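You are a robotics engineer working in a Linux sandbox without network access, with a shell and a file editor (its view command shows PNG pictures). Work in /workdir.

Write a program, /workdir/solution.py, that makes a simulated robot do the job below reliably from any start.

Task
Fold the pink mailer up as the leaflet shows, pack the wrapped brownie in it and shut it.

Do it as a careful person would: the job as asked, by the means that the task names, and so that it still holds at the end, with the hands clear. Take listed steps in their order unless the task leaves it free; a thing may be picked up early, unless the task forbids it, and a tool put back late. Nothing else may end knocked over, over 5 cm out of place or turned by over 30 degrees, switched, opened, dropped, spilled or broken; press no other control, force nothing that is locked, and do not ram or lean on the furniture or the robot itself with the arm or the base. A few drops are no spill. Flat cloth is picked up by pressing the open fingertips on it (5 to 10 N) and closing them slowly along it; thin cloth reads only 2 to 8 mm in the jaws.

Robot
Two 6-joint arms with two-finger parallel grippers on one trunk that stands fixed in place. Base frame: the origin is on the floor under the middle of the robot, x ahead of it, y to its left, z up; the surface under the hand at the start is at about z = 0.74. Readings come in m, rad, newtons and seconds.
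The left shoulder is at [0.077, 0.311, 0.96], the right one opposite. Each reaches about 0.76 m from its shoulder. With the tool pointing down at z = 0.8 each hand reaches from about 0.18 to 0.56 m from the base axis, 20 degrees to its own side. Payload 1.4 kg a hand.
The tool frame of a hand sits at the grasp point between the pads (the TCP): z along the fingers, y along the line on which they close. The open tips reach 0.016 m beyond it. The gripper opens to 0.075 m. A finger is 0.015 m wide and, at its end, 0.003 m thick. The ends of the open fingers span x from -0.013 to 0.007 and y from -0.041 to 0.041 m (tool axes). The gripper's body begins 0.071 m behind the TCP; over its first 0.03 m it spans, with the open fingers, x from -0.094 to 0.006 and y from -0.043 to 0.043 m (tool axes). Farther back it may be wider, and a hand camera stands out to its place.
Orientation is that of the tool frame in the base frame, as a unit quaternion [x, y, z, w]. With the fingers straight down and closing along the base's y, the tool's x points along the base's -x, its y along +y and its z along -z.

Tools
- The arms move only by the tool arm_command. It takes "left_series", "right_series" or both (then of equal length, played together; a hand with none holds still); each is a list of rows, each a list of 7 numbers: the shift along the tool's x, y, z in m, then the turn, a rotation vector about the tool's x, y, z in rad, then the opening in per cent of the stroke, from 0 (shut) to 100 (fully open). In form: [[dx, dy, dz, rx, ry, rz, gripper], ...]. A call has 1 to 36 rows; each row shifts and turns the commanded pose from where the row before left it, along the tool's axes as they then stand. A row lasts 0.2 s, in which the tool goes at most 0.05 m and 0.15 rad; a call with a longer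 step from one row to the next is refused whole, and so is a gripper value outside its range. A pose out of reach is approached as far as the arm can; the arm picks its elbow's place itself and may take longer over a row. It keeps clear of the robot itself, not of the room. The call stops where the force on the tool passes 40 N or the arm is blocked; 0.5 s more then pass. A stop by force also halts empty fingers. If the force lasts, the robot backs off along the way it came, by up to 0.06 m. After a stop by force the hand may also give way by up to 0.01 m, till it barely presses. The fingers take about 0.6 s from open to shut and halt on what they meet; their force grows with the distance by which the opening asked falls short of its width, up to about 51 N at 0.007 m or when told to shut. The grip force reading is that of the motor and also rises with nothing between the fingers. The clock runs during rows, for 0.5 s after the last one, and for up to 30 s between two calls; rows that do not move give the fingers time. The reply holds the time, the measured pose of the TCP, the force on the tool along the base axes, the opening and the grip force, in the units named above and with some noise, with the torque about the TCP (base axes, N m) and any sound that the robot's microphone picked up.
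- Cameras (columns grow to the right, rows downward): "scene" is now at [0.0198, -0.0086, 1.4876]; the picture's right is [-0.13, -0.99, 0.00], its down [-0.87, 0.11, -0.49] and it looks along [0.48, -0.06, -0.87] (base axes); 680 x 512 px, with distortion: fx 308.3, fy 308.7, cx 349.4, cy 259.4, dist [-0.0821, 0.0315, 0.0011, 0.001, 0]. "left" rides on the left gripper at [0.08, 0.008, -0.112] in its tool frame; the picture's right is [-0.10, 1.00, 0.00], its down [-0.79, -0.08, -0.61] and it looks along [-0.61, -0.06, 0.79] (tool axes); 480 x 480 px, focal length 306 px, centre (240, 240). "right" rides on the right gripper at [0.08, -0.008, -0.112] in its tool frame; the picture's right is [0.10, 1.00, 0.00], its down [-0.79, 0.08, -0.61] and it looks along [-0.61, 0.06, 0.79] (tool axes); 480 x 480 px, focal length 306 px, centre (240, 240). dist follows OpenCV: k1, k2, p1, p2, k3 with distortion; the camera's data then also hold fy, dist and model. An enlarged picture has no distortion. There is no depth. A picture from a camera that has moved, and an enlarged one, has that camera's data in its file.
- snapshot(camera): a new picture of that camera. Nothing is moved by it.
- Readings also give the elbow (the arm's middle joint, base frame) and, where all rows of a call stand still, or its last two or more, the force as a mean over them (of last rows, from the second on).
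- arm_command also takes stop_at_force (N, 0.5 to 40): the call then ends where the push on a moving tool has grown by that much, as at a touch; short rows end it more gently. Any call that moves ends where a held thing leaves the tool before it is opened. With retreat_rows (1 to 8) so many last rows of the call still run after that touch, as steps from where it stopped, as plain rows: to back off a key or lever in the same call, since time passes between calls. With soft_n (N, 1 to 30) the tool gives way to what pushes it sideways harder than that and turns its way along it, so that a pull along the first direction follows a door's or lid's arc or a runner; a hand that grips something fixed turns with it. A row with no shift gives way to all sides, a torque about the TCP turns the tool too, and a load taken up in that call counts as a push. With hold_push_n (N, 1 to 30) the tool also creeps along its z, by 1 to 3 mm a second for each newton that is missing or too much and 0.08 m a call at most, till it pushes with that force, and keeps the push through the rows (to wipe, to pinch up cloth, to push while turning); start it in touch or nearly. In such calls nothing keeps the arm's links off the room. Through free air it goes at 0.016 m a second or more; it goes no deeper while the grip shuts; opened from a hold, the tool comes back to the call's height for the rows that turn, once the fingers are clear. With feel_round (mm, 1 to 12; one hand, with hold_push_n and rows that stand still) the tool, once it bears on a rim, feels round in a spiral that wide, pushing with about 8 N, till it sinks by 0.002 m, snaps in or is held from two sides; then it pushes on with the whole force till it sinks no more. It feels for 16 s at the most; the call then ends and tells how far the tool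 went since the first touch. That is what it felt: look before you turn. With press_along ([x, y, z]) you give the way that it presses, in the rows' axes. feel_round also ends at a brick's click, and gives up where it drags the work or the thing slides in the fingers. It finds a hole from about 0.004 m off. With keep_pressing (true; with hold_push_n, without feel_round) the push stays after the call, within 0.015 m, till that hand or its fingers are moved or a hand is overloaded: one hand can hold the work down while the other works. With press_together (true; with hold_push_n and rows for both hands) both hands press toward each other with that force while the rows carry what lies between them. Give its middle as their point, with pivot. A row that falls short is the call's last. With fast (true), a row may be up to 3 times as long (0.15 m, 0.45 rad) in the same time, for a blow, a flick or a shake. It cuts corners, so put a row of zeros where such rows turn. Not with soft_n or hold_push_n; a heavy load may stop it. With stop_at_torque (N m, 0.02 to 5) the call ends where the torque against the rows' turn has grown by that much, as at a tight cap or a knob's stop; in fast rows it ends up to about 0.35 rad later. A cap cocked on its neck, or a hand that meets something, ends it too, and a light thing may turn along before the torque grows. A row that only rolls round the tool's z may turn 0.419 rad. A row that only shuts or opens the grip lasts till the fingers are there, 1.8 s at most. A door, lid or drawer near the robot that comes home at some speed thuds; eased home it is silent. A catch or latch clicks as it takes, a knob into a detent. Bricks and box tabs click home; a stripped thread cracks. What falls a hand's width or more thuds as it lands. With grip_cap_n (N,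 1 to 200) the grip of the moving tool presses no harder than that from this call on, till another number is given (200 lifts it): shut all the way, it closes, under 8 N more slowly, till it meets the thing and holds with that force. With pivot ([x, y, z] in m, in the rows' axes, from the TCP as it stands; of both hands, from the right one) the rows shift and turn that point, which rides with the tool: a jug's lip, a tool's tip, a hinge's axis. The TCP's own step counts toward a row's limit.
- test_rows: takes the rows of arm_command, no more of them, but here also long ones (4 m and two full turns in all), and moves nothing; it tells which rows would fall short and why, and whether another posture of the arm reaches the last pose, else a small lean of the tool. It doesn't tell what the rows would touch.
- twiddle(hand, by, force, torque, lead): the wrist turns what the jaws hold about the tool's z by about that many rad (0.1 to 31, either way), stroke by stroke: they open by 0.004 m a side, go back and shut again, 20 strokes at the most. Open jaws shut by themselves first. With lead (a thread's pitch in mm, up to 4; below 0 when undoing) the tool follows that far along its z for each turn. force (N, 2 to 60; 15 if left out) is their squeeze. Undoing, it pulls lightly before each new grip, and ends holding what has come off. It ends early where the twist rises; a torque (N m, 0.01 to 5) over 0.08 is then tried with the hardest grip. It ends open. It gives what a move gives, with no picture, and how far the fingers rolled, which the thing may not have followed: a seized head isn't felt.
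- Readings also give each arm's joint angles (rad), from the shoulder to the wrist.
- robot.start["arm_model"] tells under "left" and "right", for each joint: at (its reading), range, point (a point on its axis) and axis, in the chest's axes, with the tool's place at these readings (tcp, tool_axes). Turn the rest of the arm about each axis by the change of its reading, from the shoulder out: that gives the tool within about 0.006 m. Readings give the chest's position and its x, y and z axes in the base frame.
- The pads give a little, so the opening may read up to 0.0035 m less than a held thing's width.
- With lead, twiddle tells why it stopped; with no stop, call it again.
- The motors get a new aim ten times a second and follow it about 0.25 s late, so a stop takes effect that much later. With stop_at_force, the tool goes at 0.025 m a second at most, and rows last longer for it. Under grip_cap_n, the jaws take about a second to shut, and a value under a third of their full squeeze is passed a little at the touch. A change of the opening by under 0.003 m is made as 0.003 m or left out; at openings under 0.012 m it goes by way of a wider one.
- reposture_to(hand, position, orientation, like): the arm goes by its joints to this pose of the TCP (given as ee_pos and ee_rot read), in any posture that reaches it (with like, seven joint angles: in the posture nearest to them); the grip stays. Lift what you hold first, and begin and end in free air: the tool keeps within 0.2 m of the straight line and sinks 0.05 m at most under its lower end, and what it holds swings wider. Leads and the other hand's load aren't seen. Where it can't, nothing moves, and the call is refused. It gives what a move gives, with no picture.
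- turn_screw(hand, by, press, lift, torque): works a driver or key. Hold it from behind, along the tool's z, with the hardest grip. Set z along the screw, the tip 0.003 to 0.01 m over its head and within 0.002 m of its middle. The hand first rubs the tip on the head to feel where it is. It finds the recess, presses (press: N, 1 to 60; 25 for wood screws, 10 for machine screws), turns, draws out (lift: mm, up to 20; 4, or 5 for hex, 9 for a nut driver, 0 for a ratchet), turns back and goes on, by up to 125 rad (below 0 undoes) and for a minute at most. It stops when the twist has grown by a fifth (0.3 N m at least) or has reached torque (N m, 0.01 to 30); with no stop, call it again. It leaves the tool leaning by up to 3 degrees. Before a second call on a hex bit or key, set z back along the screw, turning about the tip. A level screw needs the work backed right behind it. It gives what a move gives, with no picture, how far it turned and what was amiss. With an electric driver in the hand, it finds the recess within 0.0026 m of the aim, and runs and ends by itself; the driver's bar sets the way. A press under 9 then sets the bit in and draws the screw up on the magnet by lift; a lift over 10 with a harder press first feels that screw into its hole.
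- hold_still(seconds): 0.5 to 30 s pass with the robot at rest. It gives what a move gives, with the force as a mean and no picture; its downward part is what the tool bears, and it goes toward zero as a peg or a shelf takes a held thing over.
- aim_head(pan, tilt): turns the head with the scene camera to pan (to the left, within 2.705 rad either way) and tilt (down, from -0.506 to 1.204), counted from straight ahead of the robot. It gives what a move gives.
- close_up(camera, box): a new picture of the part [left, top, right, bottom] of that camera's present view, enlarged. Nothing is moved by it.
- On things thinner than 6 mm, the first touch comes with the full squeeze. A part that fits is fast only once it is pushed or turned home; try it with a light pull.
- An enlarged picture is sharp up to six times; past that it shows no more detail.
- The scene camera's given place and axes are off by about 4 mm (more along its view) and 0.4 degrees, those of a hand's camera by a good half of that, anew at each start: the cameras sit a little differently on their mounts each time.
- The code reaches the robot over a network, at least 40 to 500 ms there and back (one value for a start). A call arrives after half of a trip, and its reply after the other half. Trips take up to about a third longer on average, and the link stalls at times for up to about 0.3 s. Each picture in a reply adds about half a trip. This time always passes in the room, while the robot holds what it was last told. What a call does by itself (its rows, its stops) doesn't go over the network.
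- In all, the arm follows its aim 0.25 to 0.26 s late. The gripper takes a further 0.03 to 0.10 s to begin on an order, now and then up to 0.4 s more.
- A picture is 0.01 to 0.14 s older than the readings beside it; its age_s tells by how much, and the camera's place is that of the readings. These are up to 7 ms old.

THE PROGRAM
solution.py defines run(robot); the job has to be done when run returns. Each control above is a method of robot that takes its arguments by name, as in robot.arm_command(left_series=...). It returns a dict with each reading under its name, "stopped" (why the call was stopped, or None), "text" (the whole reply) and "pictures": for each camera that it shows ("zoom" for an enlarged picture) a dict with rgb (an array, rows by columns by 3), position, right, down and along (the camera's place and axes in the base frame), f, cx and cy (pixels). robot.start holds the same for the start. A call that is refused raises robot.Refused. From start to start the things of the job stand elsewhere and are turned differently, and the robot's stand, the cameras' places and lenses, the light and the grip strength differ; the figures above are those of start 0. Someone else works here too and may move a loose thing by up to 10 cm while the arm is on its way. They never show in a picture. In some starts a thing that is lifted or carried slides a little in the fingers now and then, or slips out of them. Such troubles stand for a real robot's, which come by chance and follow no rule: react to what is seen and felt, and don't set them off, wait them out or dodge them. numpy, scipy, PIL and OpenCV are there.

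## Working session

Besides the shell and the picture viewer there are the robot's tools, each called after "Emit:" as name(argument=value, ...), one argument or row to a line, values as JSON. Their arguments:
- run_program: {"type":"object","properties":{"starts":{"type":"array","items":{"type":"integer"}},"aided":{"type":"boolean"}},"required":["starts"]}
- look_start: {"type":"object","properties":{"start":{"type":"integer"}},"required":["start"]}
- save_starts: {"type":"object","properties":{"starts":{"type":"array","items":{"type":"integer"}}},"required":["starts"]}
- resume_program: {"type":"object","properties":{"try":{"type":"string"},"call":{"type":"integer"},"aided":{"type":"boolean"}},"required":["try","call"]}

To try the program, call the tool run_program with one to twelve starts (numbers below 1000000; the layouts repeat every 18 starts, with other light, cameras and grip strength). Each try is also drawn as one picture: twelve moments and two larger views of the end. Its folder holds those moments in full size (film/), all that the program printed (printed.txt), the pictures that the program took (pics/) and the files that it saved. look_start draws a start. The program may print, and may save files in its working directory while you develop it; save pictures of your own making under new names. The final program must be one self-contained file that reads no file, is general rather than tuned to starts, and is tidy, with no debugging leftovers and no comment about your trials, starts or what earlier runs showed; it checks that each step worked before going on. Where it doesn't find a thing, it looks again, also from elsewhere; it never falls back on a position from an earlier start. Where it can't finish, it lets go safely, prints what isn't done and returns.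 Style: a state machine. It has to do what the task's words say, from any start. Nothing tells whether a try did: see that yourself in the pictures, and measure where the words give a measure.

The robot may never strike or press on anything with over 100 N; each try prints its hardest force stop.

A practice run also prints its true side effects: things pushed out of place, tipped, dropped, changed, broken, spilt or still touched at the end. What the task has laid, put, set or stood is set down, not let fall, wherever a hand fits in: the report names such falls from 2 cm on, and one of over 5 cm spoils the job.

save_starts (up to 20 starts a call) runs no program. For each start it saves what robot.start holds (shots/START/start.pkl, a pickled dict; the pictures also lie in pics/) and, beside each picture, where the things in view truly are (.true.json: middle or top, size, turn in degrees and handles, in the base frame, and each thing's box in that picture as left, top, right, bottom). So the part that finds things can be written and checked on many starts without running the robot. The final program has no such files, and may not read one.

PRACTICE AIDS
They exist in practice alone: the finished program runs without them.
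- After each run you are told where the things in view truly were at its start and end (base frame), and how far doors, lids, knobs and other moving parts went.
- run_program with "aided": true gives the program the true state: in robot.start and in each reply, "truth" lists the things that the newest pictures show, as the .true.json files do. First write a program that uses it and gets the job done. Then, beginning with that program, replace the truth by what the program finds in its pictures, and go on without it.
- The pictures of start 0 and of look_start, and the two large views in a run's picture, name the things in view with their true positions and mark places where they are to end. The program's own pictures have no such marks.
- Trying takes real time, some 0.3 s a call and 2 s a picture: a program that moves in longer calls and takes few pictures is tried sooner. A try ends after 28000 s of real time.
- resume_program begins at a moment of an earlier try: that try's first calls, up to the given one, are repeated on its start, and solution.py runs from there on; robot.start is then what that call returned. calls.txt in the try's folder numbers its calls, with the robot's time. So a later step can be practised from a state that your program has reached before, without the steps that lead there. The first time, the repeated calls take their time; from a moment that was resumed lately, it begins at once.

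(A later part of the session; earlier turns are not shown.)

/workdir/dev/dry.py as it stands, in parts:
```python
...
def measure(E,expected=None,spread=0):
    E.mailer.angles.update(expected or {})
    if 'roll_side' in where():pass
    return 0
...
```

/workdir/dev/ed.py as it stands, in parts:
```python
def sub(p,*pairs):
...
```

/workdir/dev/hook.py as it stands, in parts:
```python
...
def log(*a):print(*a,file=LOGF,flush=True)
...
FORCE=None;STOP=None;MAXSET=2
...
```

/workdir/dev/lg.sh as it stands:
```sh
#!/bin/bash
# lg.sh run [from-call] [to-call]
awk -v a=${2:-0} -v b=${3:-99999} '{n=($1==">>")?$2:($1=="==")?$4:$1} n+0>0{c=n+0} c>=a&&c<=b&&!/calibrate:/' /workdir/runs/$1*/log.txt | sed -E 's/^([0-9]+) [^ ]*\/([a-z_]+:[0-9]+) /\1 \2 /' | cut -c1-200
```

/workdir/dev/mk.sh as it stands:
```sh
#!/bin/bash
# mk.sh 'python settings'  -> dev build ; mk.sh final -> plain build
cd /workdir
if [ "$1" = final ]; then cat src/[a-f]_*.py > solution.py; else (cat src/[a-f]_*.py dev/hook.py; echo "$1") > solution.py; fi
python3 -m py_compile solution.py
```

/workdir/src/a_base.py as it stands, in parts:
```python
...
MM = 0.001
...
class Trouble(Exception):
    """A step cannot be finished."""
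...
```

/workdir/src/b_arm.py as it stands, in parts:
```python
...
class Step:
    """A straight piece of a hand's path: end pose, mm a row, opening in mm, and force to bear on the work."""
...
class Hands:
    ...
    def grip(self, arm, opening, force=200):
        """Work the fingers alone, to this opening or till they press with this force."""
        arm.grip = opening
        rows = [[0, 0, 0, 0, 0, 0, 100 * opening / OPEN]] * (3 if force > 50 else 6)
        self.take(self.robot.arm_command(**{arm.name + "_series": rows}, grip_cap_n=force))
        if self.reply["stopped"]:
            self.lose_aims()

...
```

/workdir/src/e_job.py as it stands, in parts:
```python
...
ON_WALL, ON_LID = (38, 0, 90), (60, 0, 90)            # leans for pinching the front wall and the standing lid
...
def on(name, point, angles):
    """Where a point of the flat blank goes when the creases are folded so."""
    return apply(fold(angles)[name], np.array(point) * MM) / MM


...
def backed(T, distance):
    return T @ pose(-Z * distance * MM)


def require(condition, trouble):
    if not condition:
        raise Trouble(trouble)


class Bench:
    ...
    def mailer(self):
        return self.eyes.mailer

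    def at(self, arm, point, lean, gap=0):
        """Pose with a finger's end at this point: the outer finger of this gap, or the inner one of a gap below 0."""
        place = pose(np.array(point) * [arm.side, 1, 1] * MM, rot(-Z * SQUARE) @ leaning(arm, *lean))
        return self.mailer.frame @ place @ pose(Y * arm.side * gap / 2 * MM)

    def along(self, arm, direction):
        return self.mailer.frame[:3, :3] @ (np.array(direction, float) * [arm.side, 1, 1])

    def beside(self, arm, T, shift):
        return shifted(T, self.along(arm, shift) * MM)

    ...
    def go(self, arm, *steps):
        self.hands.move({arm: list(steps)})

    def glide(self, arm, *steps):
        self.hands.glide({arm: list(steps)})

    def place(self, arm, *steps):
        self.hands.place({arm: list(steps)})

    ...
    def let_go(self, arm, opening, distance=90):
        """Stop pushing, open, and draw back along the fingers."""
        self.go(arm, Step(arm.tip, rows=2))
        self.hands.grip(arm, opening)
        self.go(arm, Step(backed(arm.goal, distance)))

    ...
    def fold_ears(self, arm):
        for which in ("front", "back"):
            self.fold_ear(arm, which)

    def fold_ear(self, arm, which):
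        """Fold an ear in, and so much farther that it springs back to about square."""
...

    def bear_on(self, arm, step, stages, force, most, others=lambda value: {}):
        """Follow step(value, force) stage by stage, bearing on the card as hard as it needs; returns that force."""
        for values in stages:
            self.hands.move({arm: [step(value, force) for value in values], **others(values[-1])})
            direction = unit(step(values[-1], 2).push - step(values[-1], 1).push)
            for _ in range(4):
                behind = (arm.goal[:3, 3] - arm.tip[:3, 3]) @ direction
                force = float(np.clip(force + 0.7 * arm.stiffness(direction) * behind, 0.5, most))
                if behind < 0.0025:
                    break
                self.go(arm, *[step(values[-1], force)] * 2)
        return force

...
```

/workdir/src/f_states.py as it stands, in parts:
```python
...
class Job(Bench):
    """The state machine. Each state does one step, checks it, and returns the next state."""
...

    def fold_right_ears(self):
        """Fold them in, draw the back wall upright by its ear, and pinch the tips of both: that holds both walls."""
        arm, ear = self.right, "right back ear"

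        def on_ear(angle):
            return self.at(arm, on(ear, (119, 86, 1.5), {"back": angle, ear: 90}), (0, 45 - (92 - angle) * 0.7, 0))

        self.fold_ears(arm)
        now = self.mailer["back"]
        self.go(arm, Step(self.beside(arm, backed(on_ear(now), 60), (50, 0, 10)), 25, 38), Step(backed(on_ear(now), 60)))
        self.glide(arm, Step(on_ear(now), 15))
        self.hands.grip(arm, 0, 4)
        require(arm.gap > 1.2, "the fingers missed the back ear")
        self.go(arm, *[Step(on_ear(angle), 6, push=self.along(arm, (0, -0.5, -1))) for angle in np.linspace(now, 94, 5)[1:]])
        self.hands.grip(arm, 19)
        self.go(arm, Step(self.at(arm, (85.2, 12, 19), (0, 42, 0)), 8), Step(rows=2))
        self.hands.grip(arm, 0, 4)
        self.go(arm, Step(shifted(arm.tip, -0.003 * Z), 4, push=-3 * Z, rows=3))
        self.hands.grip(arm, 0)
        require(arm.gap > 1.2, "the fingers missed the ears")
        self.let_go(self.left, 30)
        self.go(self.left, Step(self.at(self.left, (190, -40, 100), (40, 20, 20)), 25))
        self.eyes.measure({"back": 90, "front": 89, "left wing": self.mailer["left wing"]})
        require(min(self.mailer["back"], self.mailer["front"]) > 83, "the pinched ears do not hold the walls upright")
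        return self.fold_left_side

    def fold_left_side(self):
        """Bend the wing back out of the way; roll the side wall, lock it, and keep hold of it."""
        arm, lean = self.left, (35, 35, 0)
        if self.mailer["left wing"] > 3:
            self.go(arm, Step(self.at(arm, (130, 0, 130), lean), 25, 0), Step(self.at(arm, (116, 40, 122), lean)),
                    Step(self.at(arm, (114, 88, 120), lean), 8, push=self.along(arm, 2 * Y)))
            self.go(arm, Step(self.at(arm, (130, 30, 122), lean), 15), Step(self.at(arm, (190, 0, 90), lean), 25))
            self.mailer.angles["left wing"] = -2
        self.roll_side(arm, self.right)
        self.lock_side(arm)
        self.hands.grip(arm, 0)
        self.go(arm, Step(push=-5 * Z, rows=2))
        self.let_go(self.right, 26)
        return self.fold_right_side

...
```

View /workdir/view/a.png

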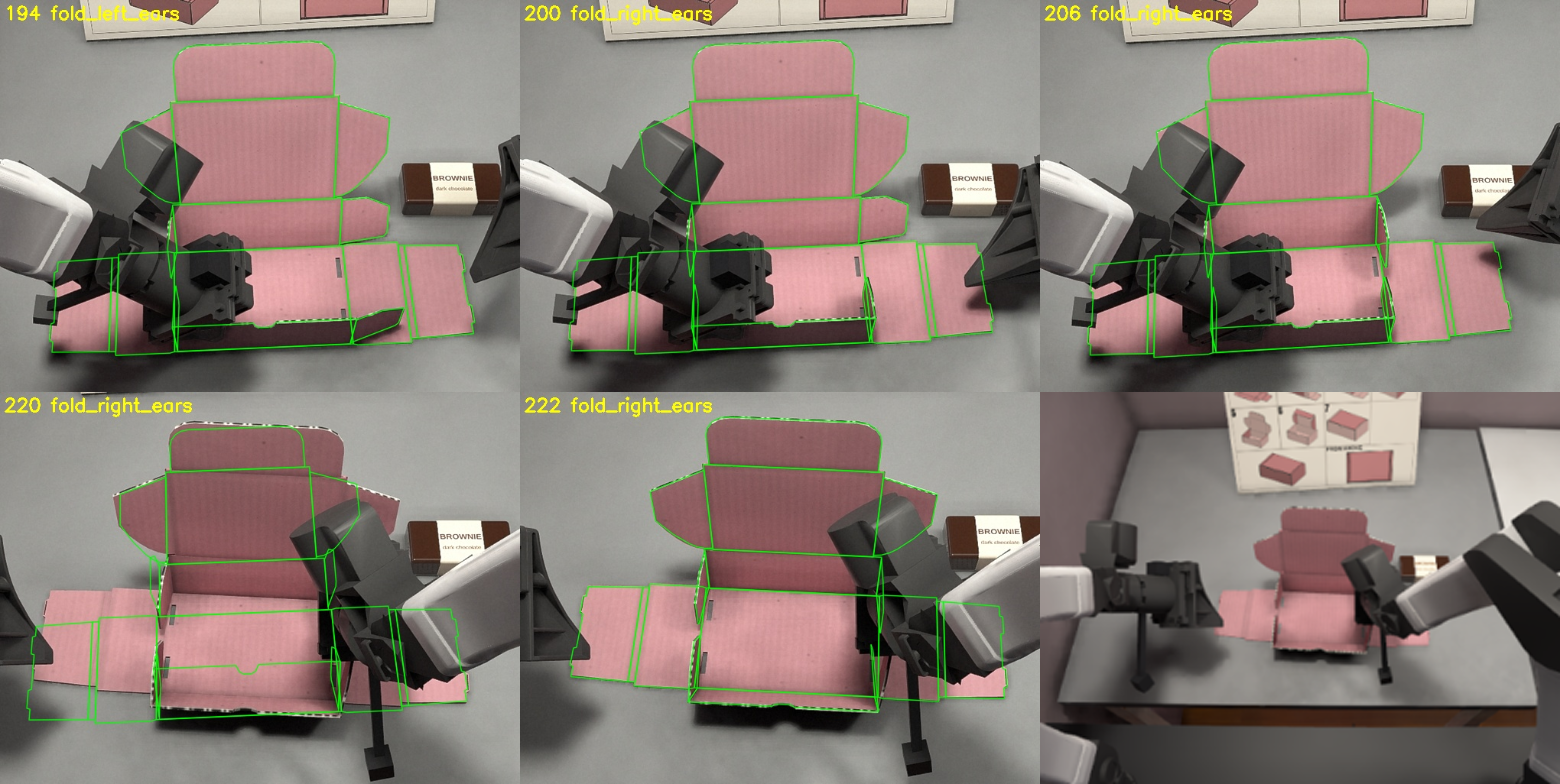

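```bash
cd /workdir && ls old; grep -n "ear" old/exp_base.py | cut -c1-220 | head -40
```

```text
a_base.py
b_arm.py
c_see.py
d_mailer.py
dry.py
e.py
e_front.py
exp_base.py
hook.py
lib.py
state
86:def ear(s,a,which,walls,top=165):
87:    H=s.hands;sv=1 if which=='back' else -1;n='right %s ear'%which
91:    e0=s.A(a.name+' %s ear'%which);k=st(e0-22,0);far=shifted(k.pose,s.vec(a,(50,0,25))*MM)
122:def pinch_ears(s,a):
123:    H=s.hands;t0=s.A('back');n='right back ear'
126:    H.move({a:[Step(grip=0,rows=6)]},grip_cap_n=4);s.say('ear',a)
131:    H.move({a:[Step(rows=3)]},grip_cap_n=200);s.say('firm',a);s.shot('ears')
132:def clear_wing(s,a):
148:BOXED={'front':89,'back':90,**{s+' '+n:v for s in('left','right') for n,v in(('front ear',90),('back ear',90),('outer',90),('top',81),('inner',99))}}
171:    """near finger on the tuck, far finger c off the lid"""
187:    """step(v,F) bears on the card with F; F follows what the card needs"""
```

```bash
cd /workdir && sed -n 120,134p old/exp_base.py; for r in 039 040 041 042 043; do echo "-- $r"; grep -n -i -E "^(ear|set|pinch|firm|both|tips|up|held)" runs/${r}_start5/printed.txt | cut -c1-260 | head -8; done
```

```text
    for P in([(t,8*min(1,t/15)) for t in range(0,91,10)]+[(90,f) for f in range(20,91,10)],[(90,f) for f in range(100,151,10)],[(90,f) for f in (156,162,168,174,180,180,180)]):
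        H.move({a:[side_step(s,a,*p) for p in P]});s.sayf('roll',a)
def pinch_ears(s,a):
    H=s.hands;t0=s.A('back');n='right back ear'
    def st(t,**k): return Step(s.at(a,on(n,(119,86,1.5),{'back':t,n:90}),(0,45-(92-t)*.7,0)),.006,**k)
    k=st(t0);H.move({a:[Step(k.pose@pose([0,0,-.06]),.025,50)]});H.glide({a:[Step(k.pose,.015)]})
    H.move({a:[Step(grip=0,rows=6)]},grip_cap_n=4);s.say('ear',a)
    H.move({a:[st(t,push=s.vec(a,(0,-.5,-1))) for t in np.linspace(t0,94,5)[1:]]});s.say('set',a)
    o=(0,42,0)
    H.move({a:[Step(grip=25,rows=4),Step(s.at(a,(85.2,15,19),o),.008),Step(rows=2),Step(grip=0,rows=6)]});s.say('both',a)
    H.move({a:[Step(shifted(a.tip,-.003*Z),.004,push=-3*Z,rows=3)]});s.say('drag',a)
    H.move({a:[Step(rows=3)]},grip_cap_n=200);s.say('firm',a);s.shot('ears')
def clear_wing(s,a):
    H=s.hands;o=(35,35,0)
    H.move({a:[Step(s.at(a,(130,0,130),o),.025,0),Step(s.at(a,(116,40,122),o),.02),Step(s.at(a,(114,88,120),o),.008,push=s.vec(a,(0,2,0)))]});s.say('wing',a)
-- 039
2:ear 176 r [85.8 37.6 42.7] miss [0.6 0.9 0.9] F [-6.8 -2.2  2.6] g2.9  front=89.8 back=67.2 RFE=92.8 RBE=90.4 LFE=92.4 LBE=86.5 LW=14.5?
3:set 177 r [85.8 22.2 31.5] miss [0.6 1.5 2.9] F [ 1.7 -1.1  7.4] g2.9  back=89.6
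4:both 178 r [86.  15.3 20.2] miss [0.8 0.3 1.2] F [-6.2 -5.4  4.8] g2.9  back=85.8 RFE=91.0
6:firm 180 r [86.6 12.6 14. ] miss [ 1.4 -1.4  1. ] F [-0.3 -1.3  8.1] g2.2  
15:pinch 196 [-108.2  -14.8   18.6] miss [-23.7  -9.8  -8.9] g0.0 box [0.404, -0.018, 0.741] -88.0 0 | 
-- 040
2:ear 176 r [85.4 35.2 41.1] miss [ 0.2 -1.5 -0.6] F [-6.4 -4.8  2.3] g2.9  front=89.8 back=67.7 RFE=92.8 RBE=90.2 LFE=92.4 LBE=86.5 LW=14.5?
3:set 177 r [85.2 20.4 29.4] miss [ 0.  -0.3  0.8] F [ 2.  -1.1  6.5] g2.9  back=89.7
4:both 178 r [85.6 14.4 19.2] miss [ 0.4 -0.6  0.2] F [-5.8 -5.1  4.1] g2.9  back=85.5 RFE=91.2
6:firm 180 r [86.5 11.7 13.7] miss [ 0.9 -2.7 -2.5] F [-5.1 -3.1  3.2] g2.2  
17:pinch 198 [-85.7  -3.   31.5] miss [8.2 2.1 4.5] g18.7 box [0.391, -0.003, 0.741] -85.0 0 | 
-- 041
-- 042
-- 043
4:up 200 [-95.2 -23.1  96.9] miss [2.7 3.3 1.2] g22.7 box [0.394, -0.005, 0.742] -86.0 0 | 
```

```bash
cd /workdir && ls runs/063_start5/film runs/063_start5/pics | head -40; python3 - <<'E'
import json,glob
f=sorted(glob.glob('/workdir/start0/pics/*.json'));print(f)
E
```

```text
runs/063_start5/film:
00_281s.png
01_296s.png
02_337s.png
03_356s.png
04_376s.png
05_396s.png
06_444s.png
07_469s.png
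08_496s.png
09_523s.png
10_571s.png
11_571s.png

runs/063_start5/pics:
217_zoom.json
217_zoom.png
224_zoom.json
224_zoom.png
231_zoom.json
231_zoom.png
240_zoom.json
240_zoom.png
247_zoom.json
247_zoom.png
254_zoom.json
254_zoom.png
269_zoom.json
269_zoom.png
270_scene.json
270_scene.png
271_zoom.json
271_zoom.png
['/workdir/start0/pics/000_left.json', '/workdir/start0/pics/000_right.json', '/workdir/start0/pics/000_scene.json']
```

```bash
cd /workdir && cat > dev/x.py <<'E'
def exp(J):
    a=J.right
    J.fold_ear(a,'front')
    J.go(a,Step(J.at(a,(130,-40,110),(0,42,0)),25,19),Step(backed(J.at(a,(85.2,0,19),(0,42,0)),70)))
    J.glide(a,Step(J.at(a,(85.2,0,19),(0,42,0)),10))
    for near,pts in((42,[(4,19),(8,19),(10,19),(12,19),(15,19),(15,14),(12,14),(18,14),(15,9),(18,9),(21,9)]),(0,[(-4,25),(-1,25),(1,25),(3,25),(5,25),(5,12),(8,12)])):
        for v,w in pts:
            J.place(a,Step(J.at(a,(85.2,v,w),(0,near,0)),8,19))
            J.hands.grip(a,0);g=a.gap;J.hands.grip(a,19)
            log('PAD',near,v,w,'%.1f'%g)
Job.exp=exp;FORCE='exp'
E
dev/mk.sh "$(cat dev/x.py)"
```

```text
(no output)
```

Emit:
resume_program(
  try="063_start5",
  call=194,
  aided=true,
)

```text
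start 5: the program ran to its end; ended at 661 s after 107 calls; force stops 0; side effects: mailer front is still touched; mailer lid is still touched; picture: runs/064_start5/film.png
truly, at the start (base frame, m): pink mailer middle [0.341, 0.004, 0.741], turned -85.0 degrees; wrapped brownie middle [0.446, -0.252, 0.754], turned -179.0 degrees; pink mailer inside top [0.345, 0.005, 0.743], turned -85.0 degrees; pink mailer left outer wall middle [0.33, 0.121, 0.741], turned to -0.0 degrees (shut 90.0, open 0.0); pink mailer left wall top middle [0.327, 0.153, 0.741], turned to 0.0 degrees (shut 90.0, open 0.0); pink mailer left front ear middle [0.247, 0.106, 0.741], turned to -0.0 degrees (shut 90.0, open 0.0); pink mailer left inner wall middle [0.324, 0.185, 0.741], turned to 0.0 degrees (shut 90.0, open 0.0); pink mailer left back ear middle [0.415, 0.121, 0.741], turned to 0.0 degrees (shut 90.0, open 0.0); pink mailer front wall middle [0.256, -0.003, 0.741], turned to 0.0 degrees (shut 90.0, open 0.0); pink mailer back wall middle [0.426, 0.012, 0.741], turned to -0.0 degrees (shut 90.0, open 0.0); pink mailer left lid wing middle [0.501, 0.117, 0.741], turned to 0.0 degrees (shut 90.0, open 0.0); pink mailer lid middle [0.509, 0.02, 0.741], turned to -0.0 degrees (shut 90.0, open 0.0); pink mailer right outer wall middle [0.351, -0.113, 0.741], turned to -0.0 degrees (shut 90.0, open 0.0); pink mailer right front ear middle [0.267, -0.113, 0.741], turned to -0.0 degrees (shut 90.0, open 0.0); pink mailer right back ear middle [0.434, -0.098, 0.741], turned to 0.0 degrees (shut 90.0, open 0.0); pink mailer right wall top middle [0.354, -0.145, 0.741], turned to 0.0 degrees (shut 90.0, open 0.0)
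truly, at the end (base frame, m): pink mailer middle [0.399, -0.003, 0.743], turned -86.0 degrees; wrapped brownie middle [0.519, -0.205, 0.754], turned -90.0 degrees; pink mailer inside top [0.403, -0.003, 0.744], turned -86.0 degrees; pink mailer right front ear middle [0.372, -0.09, 0.772], turned to 89.8 degrees (shut 90.0, open 0.0); pink mailer left front ear middle [0.361, 0.079, 0.772], turned to 91.2 degrees (shut 90.0, open 0.0); pink mailer right outer wall middle [0.406, -0.12, 0.743], turned to 0.2 degrees (shut 90.0, open 0.0); pink mailer front wall middle [0.342, -0.007, 0.773], turned to 87.6 degrees (shut 90.0, open 0.0); pink mailer right wall top middle [0.408, -0.153, 0.743], turned to 0.6 degrees (shut 90.0, open 0.0); pink mailer right back ear middle [0.479, -0.108, 0.764], turned to -9.7 degrees (shut 90.0, open 0.0); pink mailer left outer wall middle [0.391, 0.114, 0.743], turned to 0.3 degrees (shut 90.0, open 0.0); pink mailer right inner wall middle [0.41, -0.184, 0.743], turned to -0.0 degrees (shut 90.0, open 0.0); pink mailer back wall middle [0.469, 0.001, 0.767], turned to 62.6 degrees (shut 90.0, open 0.0); pink mailer left back ear middle [0.441, 0.087, 0.778], turned to 84.4 degrees (shut 90.0, open 0.0); pink mailer left wall top middle [0.389, 0.146, 0.743], turned to 0.5 degrees (shut 90.0, open 0.0); pink mailer right lid wing middle [0.515, -0.094, 0.842], turned to 0.3 degrees (shut 90.0, open 0.0); pink mailer left inner wall middle [0.387, 0.178, 0.743], turned to -0.0 degrees (shut 90.0, open 0.0)
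truly, parts that move: pink mailer left outer wall turns from 90 (shut) to 0 (open) degrees: -0 at the start, -0 to 0.7 on the way, 0.3 at the end; pink mailer left wall top turns from 90 (shut) to 0 (open) degrees: 0 at the start, 0 to 0.7 on the way, 0.5 at the end; pink mailer left front ear turns from 90 (shut) to 0 (open) degrees: -0 at the start, -0 to 172 on the way, 91.2 at the end; pink mailer left inner wall turns from 90 (shut) to 0 (open) degrees: 0 at the start, 0 to 0 on the way, -0 at the end; pink mailer left back ear turns from 90 (shut) to 0 (open) degrees: 0 at the start, -11.8 to 160.5 on the way, 84.4 at the end; pink mailer front wall turns from 90 (shut) to 0 (open) degrees: 0 at the start, 0 to 90.2 on the way, 87.6 at the end; pink mailer back wall turns from 90 (shut) to 0 (open) degrees: -0 at the start, -0 to 76.1 on the way, 62.6 at the end; pink mailer left lid wing turns from 90 (shut) to 0 (open) degrees: 0 at the start, 0 to 12.6 on the way, 12.5 at the end
exp@194 301
```

```bash
cd /workdir && grep -E "PAD|SEE" runs/064*/log.txt | cut -c1-160 | tr '\n' ';'; dev/lg.sh 064 200 230 | grep -v PAD | head -24
```

```text
200 SEE 1682/fold_ear:1083/measure:794 [398.4  -5.  -87.2] err[ 2.4 -3.  -0.2] met0.92 wr0.01 back66/65 RFE91/90;PAD 42 4 19 2.0;PAD 42 8 19 2.0;PAD 42 10 19 1.5;PAD 42 12 19 1.1;PAD 42 15 19 0.4;PAD 42 15 14 0.7;PAD 42 12 14 1.1;PAD 42 18 14 0.0;PAD 42 15 9 0.7;PAD 42 18 9 0.0;PAD 42 21 9 0.0;PAD 0 -4 25 2.0;PAD 0 -1 25 2.0;PAD 0 1 25 2.0;PAD 0 3 25 2.0;PAD 0 5 25 1.8;PAD 0 5 12 2.0;PAD 0 8 12 0.0;200 SEE 1682/fold_ear:1083/measure:794 [398.4  -5.  -87.2] err[ 2.4 -3.  -0.2] met0.92 wr0.01 back66/65 RFE91/90
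201 exp:1683 R(88,-50,69) m(3,-3,-2) g20 
202 exp:1684 R(85,-2,20) m(-0,-2,1) g20 
203 exp:1687 R(84,4,20) m(-1,0,1) g20 
204 exp:1687 R(84,5,20) m(-1,1,1) g20 
205 exp:1687 R(83,5,20) m(-2,1,1) g20 
206 exp:1687 R(85,5,20) m(-1,1,1) g20 
207 exp:1688 R(85,5,20) m(-0,1,1) g2 box(397,-2,742,-87,0) 
208 exp:1688 R(85,5,20) m(0,1,1) g19 
209 exp:1687 R(85,10,20) m(-0,2,1) g19 
210 exp:1687 R(86,10,20) m(1,2,1) g19 
211 exp:1687 R(86,9,19) m(1,1,0) g19 
212 exp:1687 R(86,9,19) m(1,1,0) g19 
213 exp:1688 R(87,8,19) m(1,0,0) g2 RFE=88
214 exp:1688 R(87,9,19) m(2,1,-0) g19 
215 exp:1687 R(84,10,20) m(-1,-0,1) g19 
216 exp:1687 R(83,11,20) m(-2,1,1) g19 
217 exp:1687 R(83,11,21) m(-2,1,2) g19 
218 exp:1687 R(84,11,21) m(-2,1,2) g19 
219 exp:1688 R(84,12,21) m(-2,2,2) g2 RFE=92
220 exp:1688 R(84,12,20) m(-2,2,1) g19 
221 exp:1687 R(85,13,20) m(-1,1,1) g19 
222 exp:1687 R(85,12,19) m(0,0,0) g19 
223 exp:1688 R(85,12,19) m(0,0,0) g1 RFE=90
```

```bash
cd /workdir && cat dev/ed.py && python3 - <<'E'
exec(open('dev/ed.py').read())
s=open('src/f_states.py').read()
a=s.index('    def fold_right_ears(self):');b=s.index('    def fold_left_side(self):')
s=s[:a]+'''    def fold_right_ears(self):
        self.fold_ears(self.right)
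        return self.hold_ears

    def hold_ears(self):
        """Draw the back wall upright by its ear, and pinch the tips of both right ears: that holds both walls."""
        arm, ear = self.right, "right back ear"

        def on_ear(spot, angle, force=0):
            """The fingers at the spot of the ear that lies at (v, w) when the wall is upright."""
            angles = {"back": angle, ear: 90}
            point = on(ear, (141.7 - spot[0], 55 + spot[1], 1.5), angles)
            return Step(self.at(arm, point, (0, 42 - (90 - angle) * 0.6, 0)), 6, push=self.along(arm, (0, -0.4 * force, -force)))

        now = self.mailer["back"]
        above = backed(on_ear((22, 30), now).pose, 60)
        self.go(arm, Step(self.beside(arm, above, (50, 0, 10)), 25, 38), Step(above))
        self.glide(arm, Step(on_ear((22, 30), now).pose, 15))
        self.hands.grip(arm, 0, 4)
        require(arm.gap > 1.2, "the fingers missed the back ear")
        self.go(arm, *[on_ear((22, 30), angle, 1.5) for angle in np.linspace(now, 94, 5)[1:]])
        self.go(arm, Step(arm.tip, rows=2))
        for v in (6, 3, 8, 5):
            self.hands.grip(arm, 19)
            self.eyes.measure({"back": 83, "front": 89})
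            self.place(arm, on_ear((v, 17), self.mailer["back"]))
            self.hands.grip(arm, 0, 8)
            self.bear_on(arm, lambda angle, force: on_ear((v, 17), angle, force), [(88.5, 88.5)], 1.5, 10, within=1)
            self.hands.grip(arm, 0)
            self.go(arm, Step(arm.tip, push=-4 * Z, rows=2))
            self.go(self.left, Step(self.left.tip, rows=2))
            self.hands.grip(self.left, 16)
            self.eyes.measure({"back": 88, "front": 88})
            if min(self.mailer["back"], self.mailer["front"]) > 85:
                break
            self.hands.grip(self.left, 0)
            self.go(self.left, Step(self.at(self.left, (40, -56.5, 32), ON_WALL), 4, push=-6 * Z, rows=2))
        else:
            raise Trouble("the pinched ears do not hold the walls upright")
        self.let_go(self.left, 30)
        self.go(self.left, Step(self.at(self.left, (190, -40, 100), (40, 20, 20)), 25))
        self.eyes.measure({name: self.mailer[name] for name in ("back", "front", "left wing")})
        require(min(self.mailer["back"], self.mailer["front"]) > 83, "the walls have slipped from the hand")
        return self.fold_left_side

'''+s[b:]
open('src/f_states.py','w').write(s)
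sub('e','''others=lambda value: {}):''','''others=lambda value: {}, within=2.5):''',
'''            for _ in range(4):
                behind =''','''            for _ in range(int(10 / within)):
                behind =''','if behind < 0.0025:','if behind < within * MM:')
E
dev/mk.sh 'MAXSET=1'
```

```text
def sub(p,*pairs):
    import glob
    p=glob.glob('/workdir/src/%s_*.py'%p)[0] if len(p)==1 else p
    s=open(p).read()
    for a,b in zip(pairs[::2],pairs[1::2]):
        assert s.count(a)==1,(a,s.count(a))
        s=s.replace(a,b)
    open(p,'w').write(s)
```

Emit:
resume_program(
  try="063_start5",
  call=194,
  aided=true,
)

```text
start 5: the program ran to its end; ended at 864 s after 170 calls; force stops 0; side effects: mailer lid is still touched; mailer left dust is still touched; mailer flap is still touched; picture: runs/065_start5/film.png
truly, at the start (base frame, m): pink mailer middle [0.341, 0.004, 0.741], turned -85.0 degrees; wrapped brownie middle [0.446, -0.252, 0.754], turned -179.0 degrees; pink mailer inside top [0.345, 0.005, 0.743], turned -85.0 degrees; pink mailer left outer wall middle [0.33, 0.121, 0.741], turned to -0.0 degrees (shut 90.0, open 0.0); pink mailer left wall top middle [0.327, 0.153, 0.741], turned to 0.0 degrees (shut 90.0, open 0.0); pink mailer left front ear middle [0.247, 0.106, 0.741], turned to -0.0 degrees (shut 90.0, open 0.0); pink mailer left inner wall middle [0.324, 0.185, 0.741], turned to 0.0 degrees (shut 90.0, open 0.0); pink mailer left back ear middle [0.415, 0.121, 0.741], turned to 0.0 degrees (shut 90.0, open 0.0); pink mailer front wall middle [0.256, -0.003, 0.741], turned to 0.0 degrees (shut 90.0, open 0.0); pink mailer back wall middle [0.426, 0.012, 0.741], turned to -0.0 degrees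 (shut 90.0, open 0.0); pink mailer left lid wing middle [0.501, 0.117, 0.741], turned to 0.0 degrees (shut 90.0, open 0.0); pink mailer lid middle [0.509, 0.02, 0.741], turned to -0.0 degrees (shut 90.0, open 0.0); pink mailer right outer wall middle [0.351, -0.113, 0.741], turned to -0.0 degrees (shut 90.0, open 0.0); pink mailer right front ear middle [0.267, -0.113, 0.741], turned to -0.0 degrees (shut 90.0, open 0.0); pink mailer right back ear middle [0.434, -0.098, 0.741], turned to 0.0 degrees (shut 90.0, open 0.0); pink mailer right wall top middle [0.354, -0.145, 0.741], turned to 0.0 degrees (shut 90.0, open 0.0)
truly, at the end (base frame, m): pink mailer middle [0.39, -0.003, 0.741], turned -90.0 degrees; wrapped brownie middle [0.398, -0.008, 0.757], turned -92.0 degrees; pink mailer inside top [0.394, -0.003, 0.743], turned -90.0 degrees; pink mailer left lid wing middle [0.438, 0.053, 0.855], turned to 172.0 degrees (shut 90.0, open 0.0); pink mailer lid middle [0.441, -0.003, 0.854], turned to 2.5 degrees (shut 90.0, open 0.0); pink mailer tuck flap middle [0.432, -0.003, 0.934], turned to 7.9 degrees (shut 90.0, open 0.0); pink mailer left wall top middle [0.39, 0.083, 0.8], turned to 80.4 degrees (shut 90.0, open 0.0); pink mailer left back ear middle [0.421, 0.082, 0.769], turned to 89.5 degrees (shut 90.0, open 0.0); pink mailer left inner wall middle [0.39, 0.079, 0.772], turned to 98.8 degrees (shut 90.0, open 0.0); pink mailer right lid wing middle [0.42, -0.075, 0.854], turned to 103.4 degrees (shut 90.0, open 0.0); pink mailer left outer wall middle [0.39, 0.086, 0.771], turned to 89.6 degrees (shut 90.0, open 0.0); pink mailer back wall middle [0.446, -0.003, 0.771], turned to 91.3 degrees (shut 90.0, open 0.0); pink mailer left front ear middle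 [0.358, 0.083, 0.769], turned to 89.5 degrees (shut 90.0, open 0.0); pink mailer front wall middle [0.333, -0.003, 0.77], turned to 89.5 degrees (shut 90.0, open 0.0); pink mailer right wall top middle [0.39, -0.088, 0.8], turned to 80.6 degrees (shut 90.0, open 0.0); pink mailer right back ear middle [0.421, -0.088, 0.769], turned to 89.5 degrees (shut 90.0, open 0.0)
truly, parts that move: pink mailer left outer wall turns from 90 (shut) to 0 (open) degrees: -0 at the start, -0 to 90.4 on the way, 89.6 at the end; pink mailer left wall top turns from 90 (shut) to 0 (open) degrees: 0 at the start, 0 to 98.9 on the way, 80.4 at the end; pink mailer left front ear turns from 90 (shut) to 0 (open) degrees: -0 at the start, -0 to 91.3 on the way, 89.5 at the end; pink mailer left inner wall turns from 90 (shut) to 0 (open) degrees: 0 at the start, 0 to 110.1 on the way, 98.8 at the end; pink mailer left back ear turns from 90 (shut) to 0 (open) degrees: 0 at the start, 0 to 90.1 on the way, 89.5 at the end; pink mailer front wall turns from 90 (shut) to 0 (open) degrees: 0 at the start, 0 to 90 on the way, 89.5 at the end; pink mailer back wall turns from 90 (shut) to 0 (open) degrees: -0 at the start, -0 to 91.3 on the way, 91.3 at the end; pink mailer left lid wing turns from 90 (shut) to 0 (open) degrees: 0 at the start, -17.5 to 172 on the way, 172 at the end
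shut_lid: the tuck did not fold
fold_righ@194 hold_ears@206 fold_left@239 fold_righ@266 pack@303 fold_wing@327 shut_lid@349 recover@364 364
```

```bash
cd /workdir && dev/lg.sh 065 206 | cut -c1-170
```

```text
206 SEE 1058/fold_ear:1083/measure:794 [399.1  -3.2 -86.3] err[ 3.1 -3.2 -0.3] met0.93 wr0.01 back63/63 RFE92/92 RBE87/87
== hold_ears call 206 t 529.5
207 hold_ears:1432 R(82,12,96) m(-3,0,-1) g38 box(397,-1,742,-86,0) 
208 hold_ears:1433 R(86,37,41) m(0,-1,-1) g38 
209 hold_ears:1434 R(85,39,42) m(-0,1,-1) g3 RBE=90
210 hold_ears:1436 R(85,20,28) m(-0,0,1) g3 back=90
211 hold_ears:1437 R(86,20,28) m(1,-0,-0) g3 
212 hold_ears:1439 R(84,21,28) m(-1,1,0) g19 back=82 RBE=87
213 SEE hold_ears:1440/measure:794 [399.5  -3.4 -86.2] err[ 2.5 -2.4 -0.2] met0.79 wr0.07 front89/89 back81/82
214 hold_ears:1441 R(84,11,26) m(-1,2,1) g19 
215 hold_ears:1441 R(84,11,26) m(-2,2,1) g19 
216 hold_ears:1441 R(83,12,27) m(-2,3,2) g19 
217 hold_ears:1441 R(83,12,26) m(-2,3,2) g19 
218 hold_ears:1442 R(84,11,26) m(-1,2,1) g3 RBE=91
219 bear_on:1169 R(83,11,23) m(-2,4,4) g3 back=85
220 bear_on:1176 R(83,10,22) m(-2,4,4) g3 
221 bear_on:1176 R(83,10,23) m(-2,4,4) g3 
222 bear_on:1176 R(83,10,22) m(-3,4,4) g3 
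223 bear_on:1176 R(83,10,22) m(-3,3,4) g3 
224 bear_on:1176 R(83,10,22) m(-3,3,4) g3 
225 bear_on:1176 R(82,9,22) m(-3,3,4) g3 
226 bear_on:1176 R(82,9,21) m(-3,3,3) g3 
227 bear_on:1176 R(83,9,21) m(-3,3,3) g3 
228 bear_on:1176 R(83,9,21) m(-3,2,3) g3 
229 bear_on:1176 R(83,8,20) m(-3,2,2) g3 
230 hold_ears:1444 R(83,8,20) m(-2,2,2) g2 
231 hold_ears:1445 R(83,9,21) m(1,1,1) g2 
232 hold_ears:1446 L(-41,-57,31) m(1,0,1) g2 
233 hold_ears:1447 L(-42,-57,31) m(1,0,1) g16 
234 SEE hold_ears:1448/measure:794 [399.8  -3.2 -86.2] err[ 1.8 -3.2 -0.2] met0.78 wr0.08 front89/90 back86/86
235 let_go:925 L(-41,-58,30) m(0,-0,-1) g16 
236 let_go:926 L(-41,-58,30) m(0,-0,-0) g30 
237 let_go:927 L(-95,-54,102) m(-0,3,-1) g30 
238 hold_ears:1456 L(-191,-41,98) m(-1,-1,-2) g30 
239 SEE hold_ears:1457/measure:794 [399.8  -3.  -86.1] err[ 1.8 -3.  -0.1] met0.88 wr0.06 front89/90 back86/86 LW13/12
== fold_left_side call 239 t 587.6
240 fold_left_side:1465 L(-117,94,124) m(-3,6,4) g0 box(403,2,742,-89,0) lid=-7 RFE=88 RBE=89 LW=-18
241 fold_left_side:1467 L(-193,-1,86) m(-3,-1,-4) g0 lid=-1
242 roll_side:1104 L(-241,-17,35) m(-6,8,-5) g0 
243 roll_side:1105 L(-229,-37,4) m(-1,-2,-0) g0 
244 roll_side:1107 R(87,9,23) m(2,2,-1) g2 box(400,1,752,-88,6) RO=6
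245 roll_side:1108 L(-185,-28,4) m(-0,-3,0) g0 
246 roll_side:1109 R(82,10,21) m(-1,2,1) g2 box(402,4,743,-88,1) RO=2 LO=9 LT=5 LI=4
247 SEE 469/roll_side:1110/measure:794 [404.2   0.3 -88.4] err[ 2.2 -3.7 -0.4] met0.70 wr0.05 front90/90 back85/86 LO13/9
249 roll_side:1113 L(-65,-7,48) m(-1,-2,-2) g61 box(400,2,741,-86,0) LBE=90 LW=-2 LO=90 LT=80 LI=10
250 roll_side:1114 L(-71,-10,15) m(4,-5,-6) g37 RFE=90 LT=99 LI=52
251 roll_side:1115 L(-79,-5,15) m(7,-0,-1) g15 box(402,-1,741,-87,0) RBE=91 LT=70 LI=103
   >> 252 ['stopped in row 7 (left hand): the held thing left the tool; the commanded pose is now the measured one']
253 lock_side:1122 L(-81,-5,16) m(4,-5,-5) g14 box(402,1,742,-87,0) 
254 lock_side:1123 L(-83,-4,17) m(2,-4,-4) g9 LI=110
255 lock_side:1125 L(-85,-6,16) m(0,-6,-5) g9 
256 lock_side:1126 L(-83,-5,17) m(1,1,1) g9 
257 lock_side:1129 L(-83,-5,17) m(2,1,1) g14 LT=75 LI=104
258 lock_side:1122 L(-85,-4,17) m(0,-4,-4) g14 
259 lock_side:1123 L(-84,-3,18) m(1,-3,-3) g9 
260 lock_side:1125 L(-86,-6,16) m(-1,-6,-5) g9 box(402,3,741,-87,0) 
   >> 261 ['heard: click, click']
261 lock_side:1126 L(-85,-3,17) m(1,3,0) g10 LT=80 LI=100
262 fold_left_side:1471 L(-85,-3,17) m(2,3,0) g9 
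263 fold_left_side:1472 L(-85,-4,16) m(1,2,-0) g9 
264 let_go:925 R(86,10,22) m(0,1,1) g2 
265 let_go:926 R(86,10,22) m(0,1,1) g26 RBE=87
266 let_go:927 R(81,-48,91) m(-7,3,3) g26 
== fold_right_side call 266 t 660.6
267 fold_right_side:1481 R(192,-22,107) m(2,-2,-3) g26 back=87
268 SEE ld_right_side:1482/measure:794 [403.5   0.4 -88.1] err[ 2.5 -2.6 -0.1] met0.94 wr0.00 RFE90/89 RBE87/87
269 roll_side:1104 R(238,-19,34) m(3,6,-6) g0 
271 roll_side:1105 R(228,-35,4) m(-0,-0,0) g0 
272 roll_side:1107 L(-90,-7,17) m(-2,-2,-2) g9 box(397,7,751,-88,6) 
273 roll_side:1108 R(184,-27,4) m(-1,-2,-0) g0 
274 roll_side:1109 L(-85,-6,16) m(1,-1,-0) g9 box(398,3,742,-88,0) RO=9 RT=5 RI=4
275 SEE 484/roll_side:1110/measure:794 [399.6   0.1 -88.5] err[ 1.6 -2.9 -0.5] met0.90 wr0.00 front91/90 back86/87 RO13/9 LBE84/90
277 roll_side:1113 R(64,-8,49) m(1,-3,-2) g61 box(400,4,741,-88,0) RBE=90 RO=90 RT=80 RI=10
278 roll_side:1114 R(70,-12,18) m(-5,-7,-3) g37 RT=99 RI=47
   >> 279 ['stopped in row 7 (right hand): the held thing left the tool; the commanded pose is now the measured one']
280 roll_side:1115 R(80,-11,18) m(-6,-6,2) g13 box(401,6,742,-87,0) RT=70 RI=104
281 lock_side:1122 R(82,-8,19) m(-3,-8,-2) g13 
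282 lock_side:1123 R(83,-8,19) m(-2,-8,-2) g12 RI=106
283 lock_side:1125 R(83,-10,16) m(-2,-10,-5) g12 
284 lock_side:1126 R(81,-9,17) m(-2,1,1) g12 
285 lock_side:1129 R(83,-11,16) m(-0,-1,0) g17 
286 lock_side:1122 R(85,-5,18) m(-0,-5,-3) g17 
287 lock_side:1123 R(84,-4,19) m(-1,-4,-2) g11 box(402,4,742,-87,0) 
288 lock_side:1125 R(85,-10,7) m(0,-10,-14) g11 RI=108
289 lock_side:1126 R(83,-7,8) m(-2,3,2) g11 
290 lock_side:1129 R(83,-7,8) m(-2,3,1) g16 
291 lock_side:1122 R(85,-2,19) m(0,-2,-2) g16 
292 lock_side:1123 R(85,-2,20) m(0,-2,-1) g9 RT=77 RI=104
293 lock_side:1125 R(87,-7,16) m(2,-7,-5) g9 
   >> 294 ['heard: click, click']
294 lock_side:1126 R(85,-3,19) m(-2,5,3) g9 RT=80 RI=100
295 let_go:925 L(-86,-1,16) m(0,1,0) g9 
296 let_go:926 L(-85,-0,16) m(1,1,0) g24 back=89
297 let_go:927 L(-82,-44,84) m(3,1,2) g24 
298 fold_right_side:1488 L(-201,-25,131) m(-1,5,1) g24 
299 let_go:925 R(85,-3,20) m(0,-0,-0) g9 
300 let_go:926 R(85,-2,20) m(0,0,0) g24 
301 let_go:927 R(79,-42,91) m(-6,5,5) g24 
302 fold_right_side:1488 R(202,-25,130) m(2,5,0) g24 
303 SEE ld_right_side:1489/measure:794 [403.9   0.9 -87.5] err[ 0.9 -3.1 -0.5] met0.76 wr0.00 RO90/90 LO90/90
== pack call 303 t 739.9
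304 park:937 R(321,-147,189) m(-3,1,-1) g24 
306 BROWNIE True 0.89 [ 518. -207.   90.] ([0.519, -0.205, 0.754], -90.0, 0)
307 take_brownie:1142 R(231,104,77) m(-1,-0,-3) g75 
309 take_brownie:1143 R(224,105,52) m(-1,1,2) g75 
310 take_brownie:1143 R(224,105,51) m(-1,1,1) g75 
311 take_brownie:1143 R(224,105,51) m(-1,1,1) g75 
312 take_brownie:1143 R(224,105,51) m(-1,0,1) g75 
313 take_brownie:1144 R(215,105,12) m(-2,0,1) g75 
314 take_brownie:1145 R(215,104,9) m(-2,-0,-2) g52 brownie(517,-204,754,-90,0) 
315 pack:1515 R(214,-17,31) m(-1,-7,-4) g52 brownie(395,-209,776,-91,16) 
316 SEE pack:1516/measure:794 [404.2   0.9 -87.5] err[ 1.2 -3.1 -0.5] met0.77 wr0.00 
317 pack:1518 R(3,-12,87) m(-1,-4,-5) g52 brownie(389,2,832,-90,17) 
318 pack:1520 R(8,6,20) m(4,-7,-6) g52 brownie(408,-2,766,-91,16) 
319 pack:1520 R(8,7,20) m(4,-6,-6) g52 
320 pack:1520 R(7,8,20) m(3,-5,-6) g52 
321 pack:1520 R(7,8,21) m(3,-5,-5) g52 
322 pack:1521 R(6,8,19) m(2,-6,-3) g52 brownie(410,0,765,-91,17) 
323 pack:1522 R(5,10,20) m(1,-4,-2) g59 brownie(411,0,757,-91,0) 
324 pack:1523 R(171,-24,122) m(1,6,2) g59 
325 pack:1524 R(169,-27,121) m(-1,3,1) g59 
326 SEE pack:1525/measure:794 [404.3   0.9 -87.5] err[ 2.3 -3.1 -0.5] met0.76 wr0.05 
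327 BROWNIE True 0.83 [413.3  -3.1  88.5] ([0.412, 0.0, 0.757], -91.0, 0)
== fold_wings call 327 t 786.2
328 fold_wings:1532 L(-171,3,139) m(-1,3,-1) g38 
329 pinch:948 L(-124,54,154) m(-1,-2,-3) g38 
331 pinch:949 L(-48,55,116) m(2,-2,1) g38 
332 pinch:950 L(-48,56,115) m(2,-1,-0) g2 
333 fold_wings:1534 R(174,3,137) m(4,3,-3) g8 
334 SEE fold_wings:1535/measure:794 [403.8   0.5 -87.3] err[ 1.8 -2.5 -0.3] met0.69 wr0.05 
335 squeeze_wing:1204 R(146,75,128) m(1,3,-2) g8 
336 squeeze_wing:1205 R(113,73,116) m(-2,1,1) g4 
337 squeeze_wing:1206 R(78,43,114) m(-0,-1,-1) g50 box(400,2,741,-88,0) brownie(409,-1,757,-92,0) RW=96
338 squeeze_wing:1207 R(47,52,112) m(2,-1,-3) g12 brownie(411,-2,757,-91,0) RW=169
339 squeeze_wing:1208 R(47,52,112) m(1,-1,-3) g7 RW=172
340 fold_wings:1537 L(-47,57,114) m(3,-1,-1) g8 box(402,4,742,-89,0) brownie(412,0,757,-93,0) 
341 fold_wings:1538 L(-140,60,135) m(-0,3,-0) g8 
342 squeeze_wing:1204 L(-145,70,129) m(0,-2,-1) g8 
343 squeeze_wing:1205 L(-113,72,116) m(2,0,1) g4 box(402,6,742,-89,0) brownie(412,2,757,-93,0) LW=2
344 squeeze_wing:1206 L(-77,41,116) m(1,-3,1) g50 box(398,8,742,-88,0) brownie(409,4,757,-92,0) LW=100
345 squeeze_wing:1207 L(-48,54,112) m(-2,2,-3) g12 box(402,7,741,-89,0) brownie(412,3,757,-93,0) LW=165
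346 squeeze_wing:1208 L(-48,55,112) m(-2,3,-3) g7 LW=172
347 release_wing:1213 R(45,57,113) m(-0,4,-2) g12 box(405,1,742,-84,0) brownie(415,-2,757,-88,0) RW=166
348 release_wing:1214 R(147,27,131) m(-3,2,1) g66 box(404,-1,742,-84,0) RW=104
349 SEE fold_wings:1541/measure:794 [406.9  -3.2 -84.5] err[ 2.9 -2.2 -0.5] met0.72 wr0.06 RW102/104
== shut_lid call 349 t 836.3
350 shut_lid:1549 R(100,91,192) m(-5,2,2) g30 brownie(414,-4,757,-88,0) 
351 shut_lid:1550 R(-16,87,200) m(-1,-2,-0) g30 
352 bear_on:1169 R(-13,67,202) m(2,1,-2) g33 L(-46,57,113) m(1,5,-2) g6 box(408,-2,742,-85,0) brownie(418,-5,757,-89,0) lid=2 tuck=10
353 bear_on:1169 R(-12,64,201) m(4,11,5) g35 L(-44,56,113) m(3,4,-2) g7 
354 bear_on:1176 R(-12,63,201) m(4,10,5) g35 
355 bear_on:1176 R(-12,62,200) m(4,10,4) g35 
356 bear_on:1176 R(-12,61,199) m(4,8,2) g35 tuck=14
357 bear_on:1176 R(-12,60,199) m(4,8,2) g35 
358 bear_on:1169 R(-12,61,189) m(4,17,5) g38 L(-43,54,112) m(4,2,-3) g7 brownie(417,-7,757,-90,0) lid=5
359 bear_on:1176 R(-12,61,189) m(4,17,4) g38 
360 bear_on:1176 R(-12,60,187) m(4,16,3) g38 box(408,-3,741,-87,0) 
361 bear_on:1176 R(-12,60,186) m(4,16,2) g38 back=91
362 bear_on:1176 R(-12,60,186) m(4,16,2) g38 
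363 bear_on:1169 R(-11,65,170) m(5,24,1) g40 L(-42,50,111) m(5,-2,-4) g8 box(404,-3,741,-88,0) brownie(413,-8,757,-92,0) 
364 bear_on:1169 R(-6,68,135) m(10,27,-24) g40 L(-41,40,112) m(6,-12,-3) g8 box(390,-3,741,-90,0) brownie(398,-8,757,-92,0) lid=2 tuck=8
!! SETBACK 364
```

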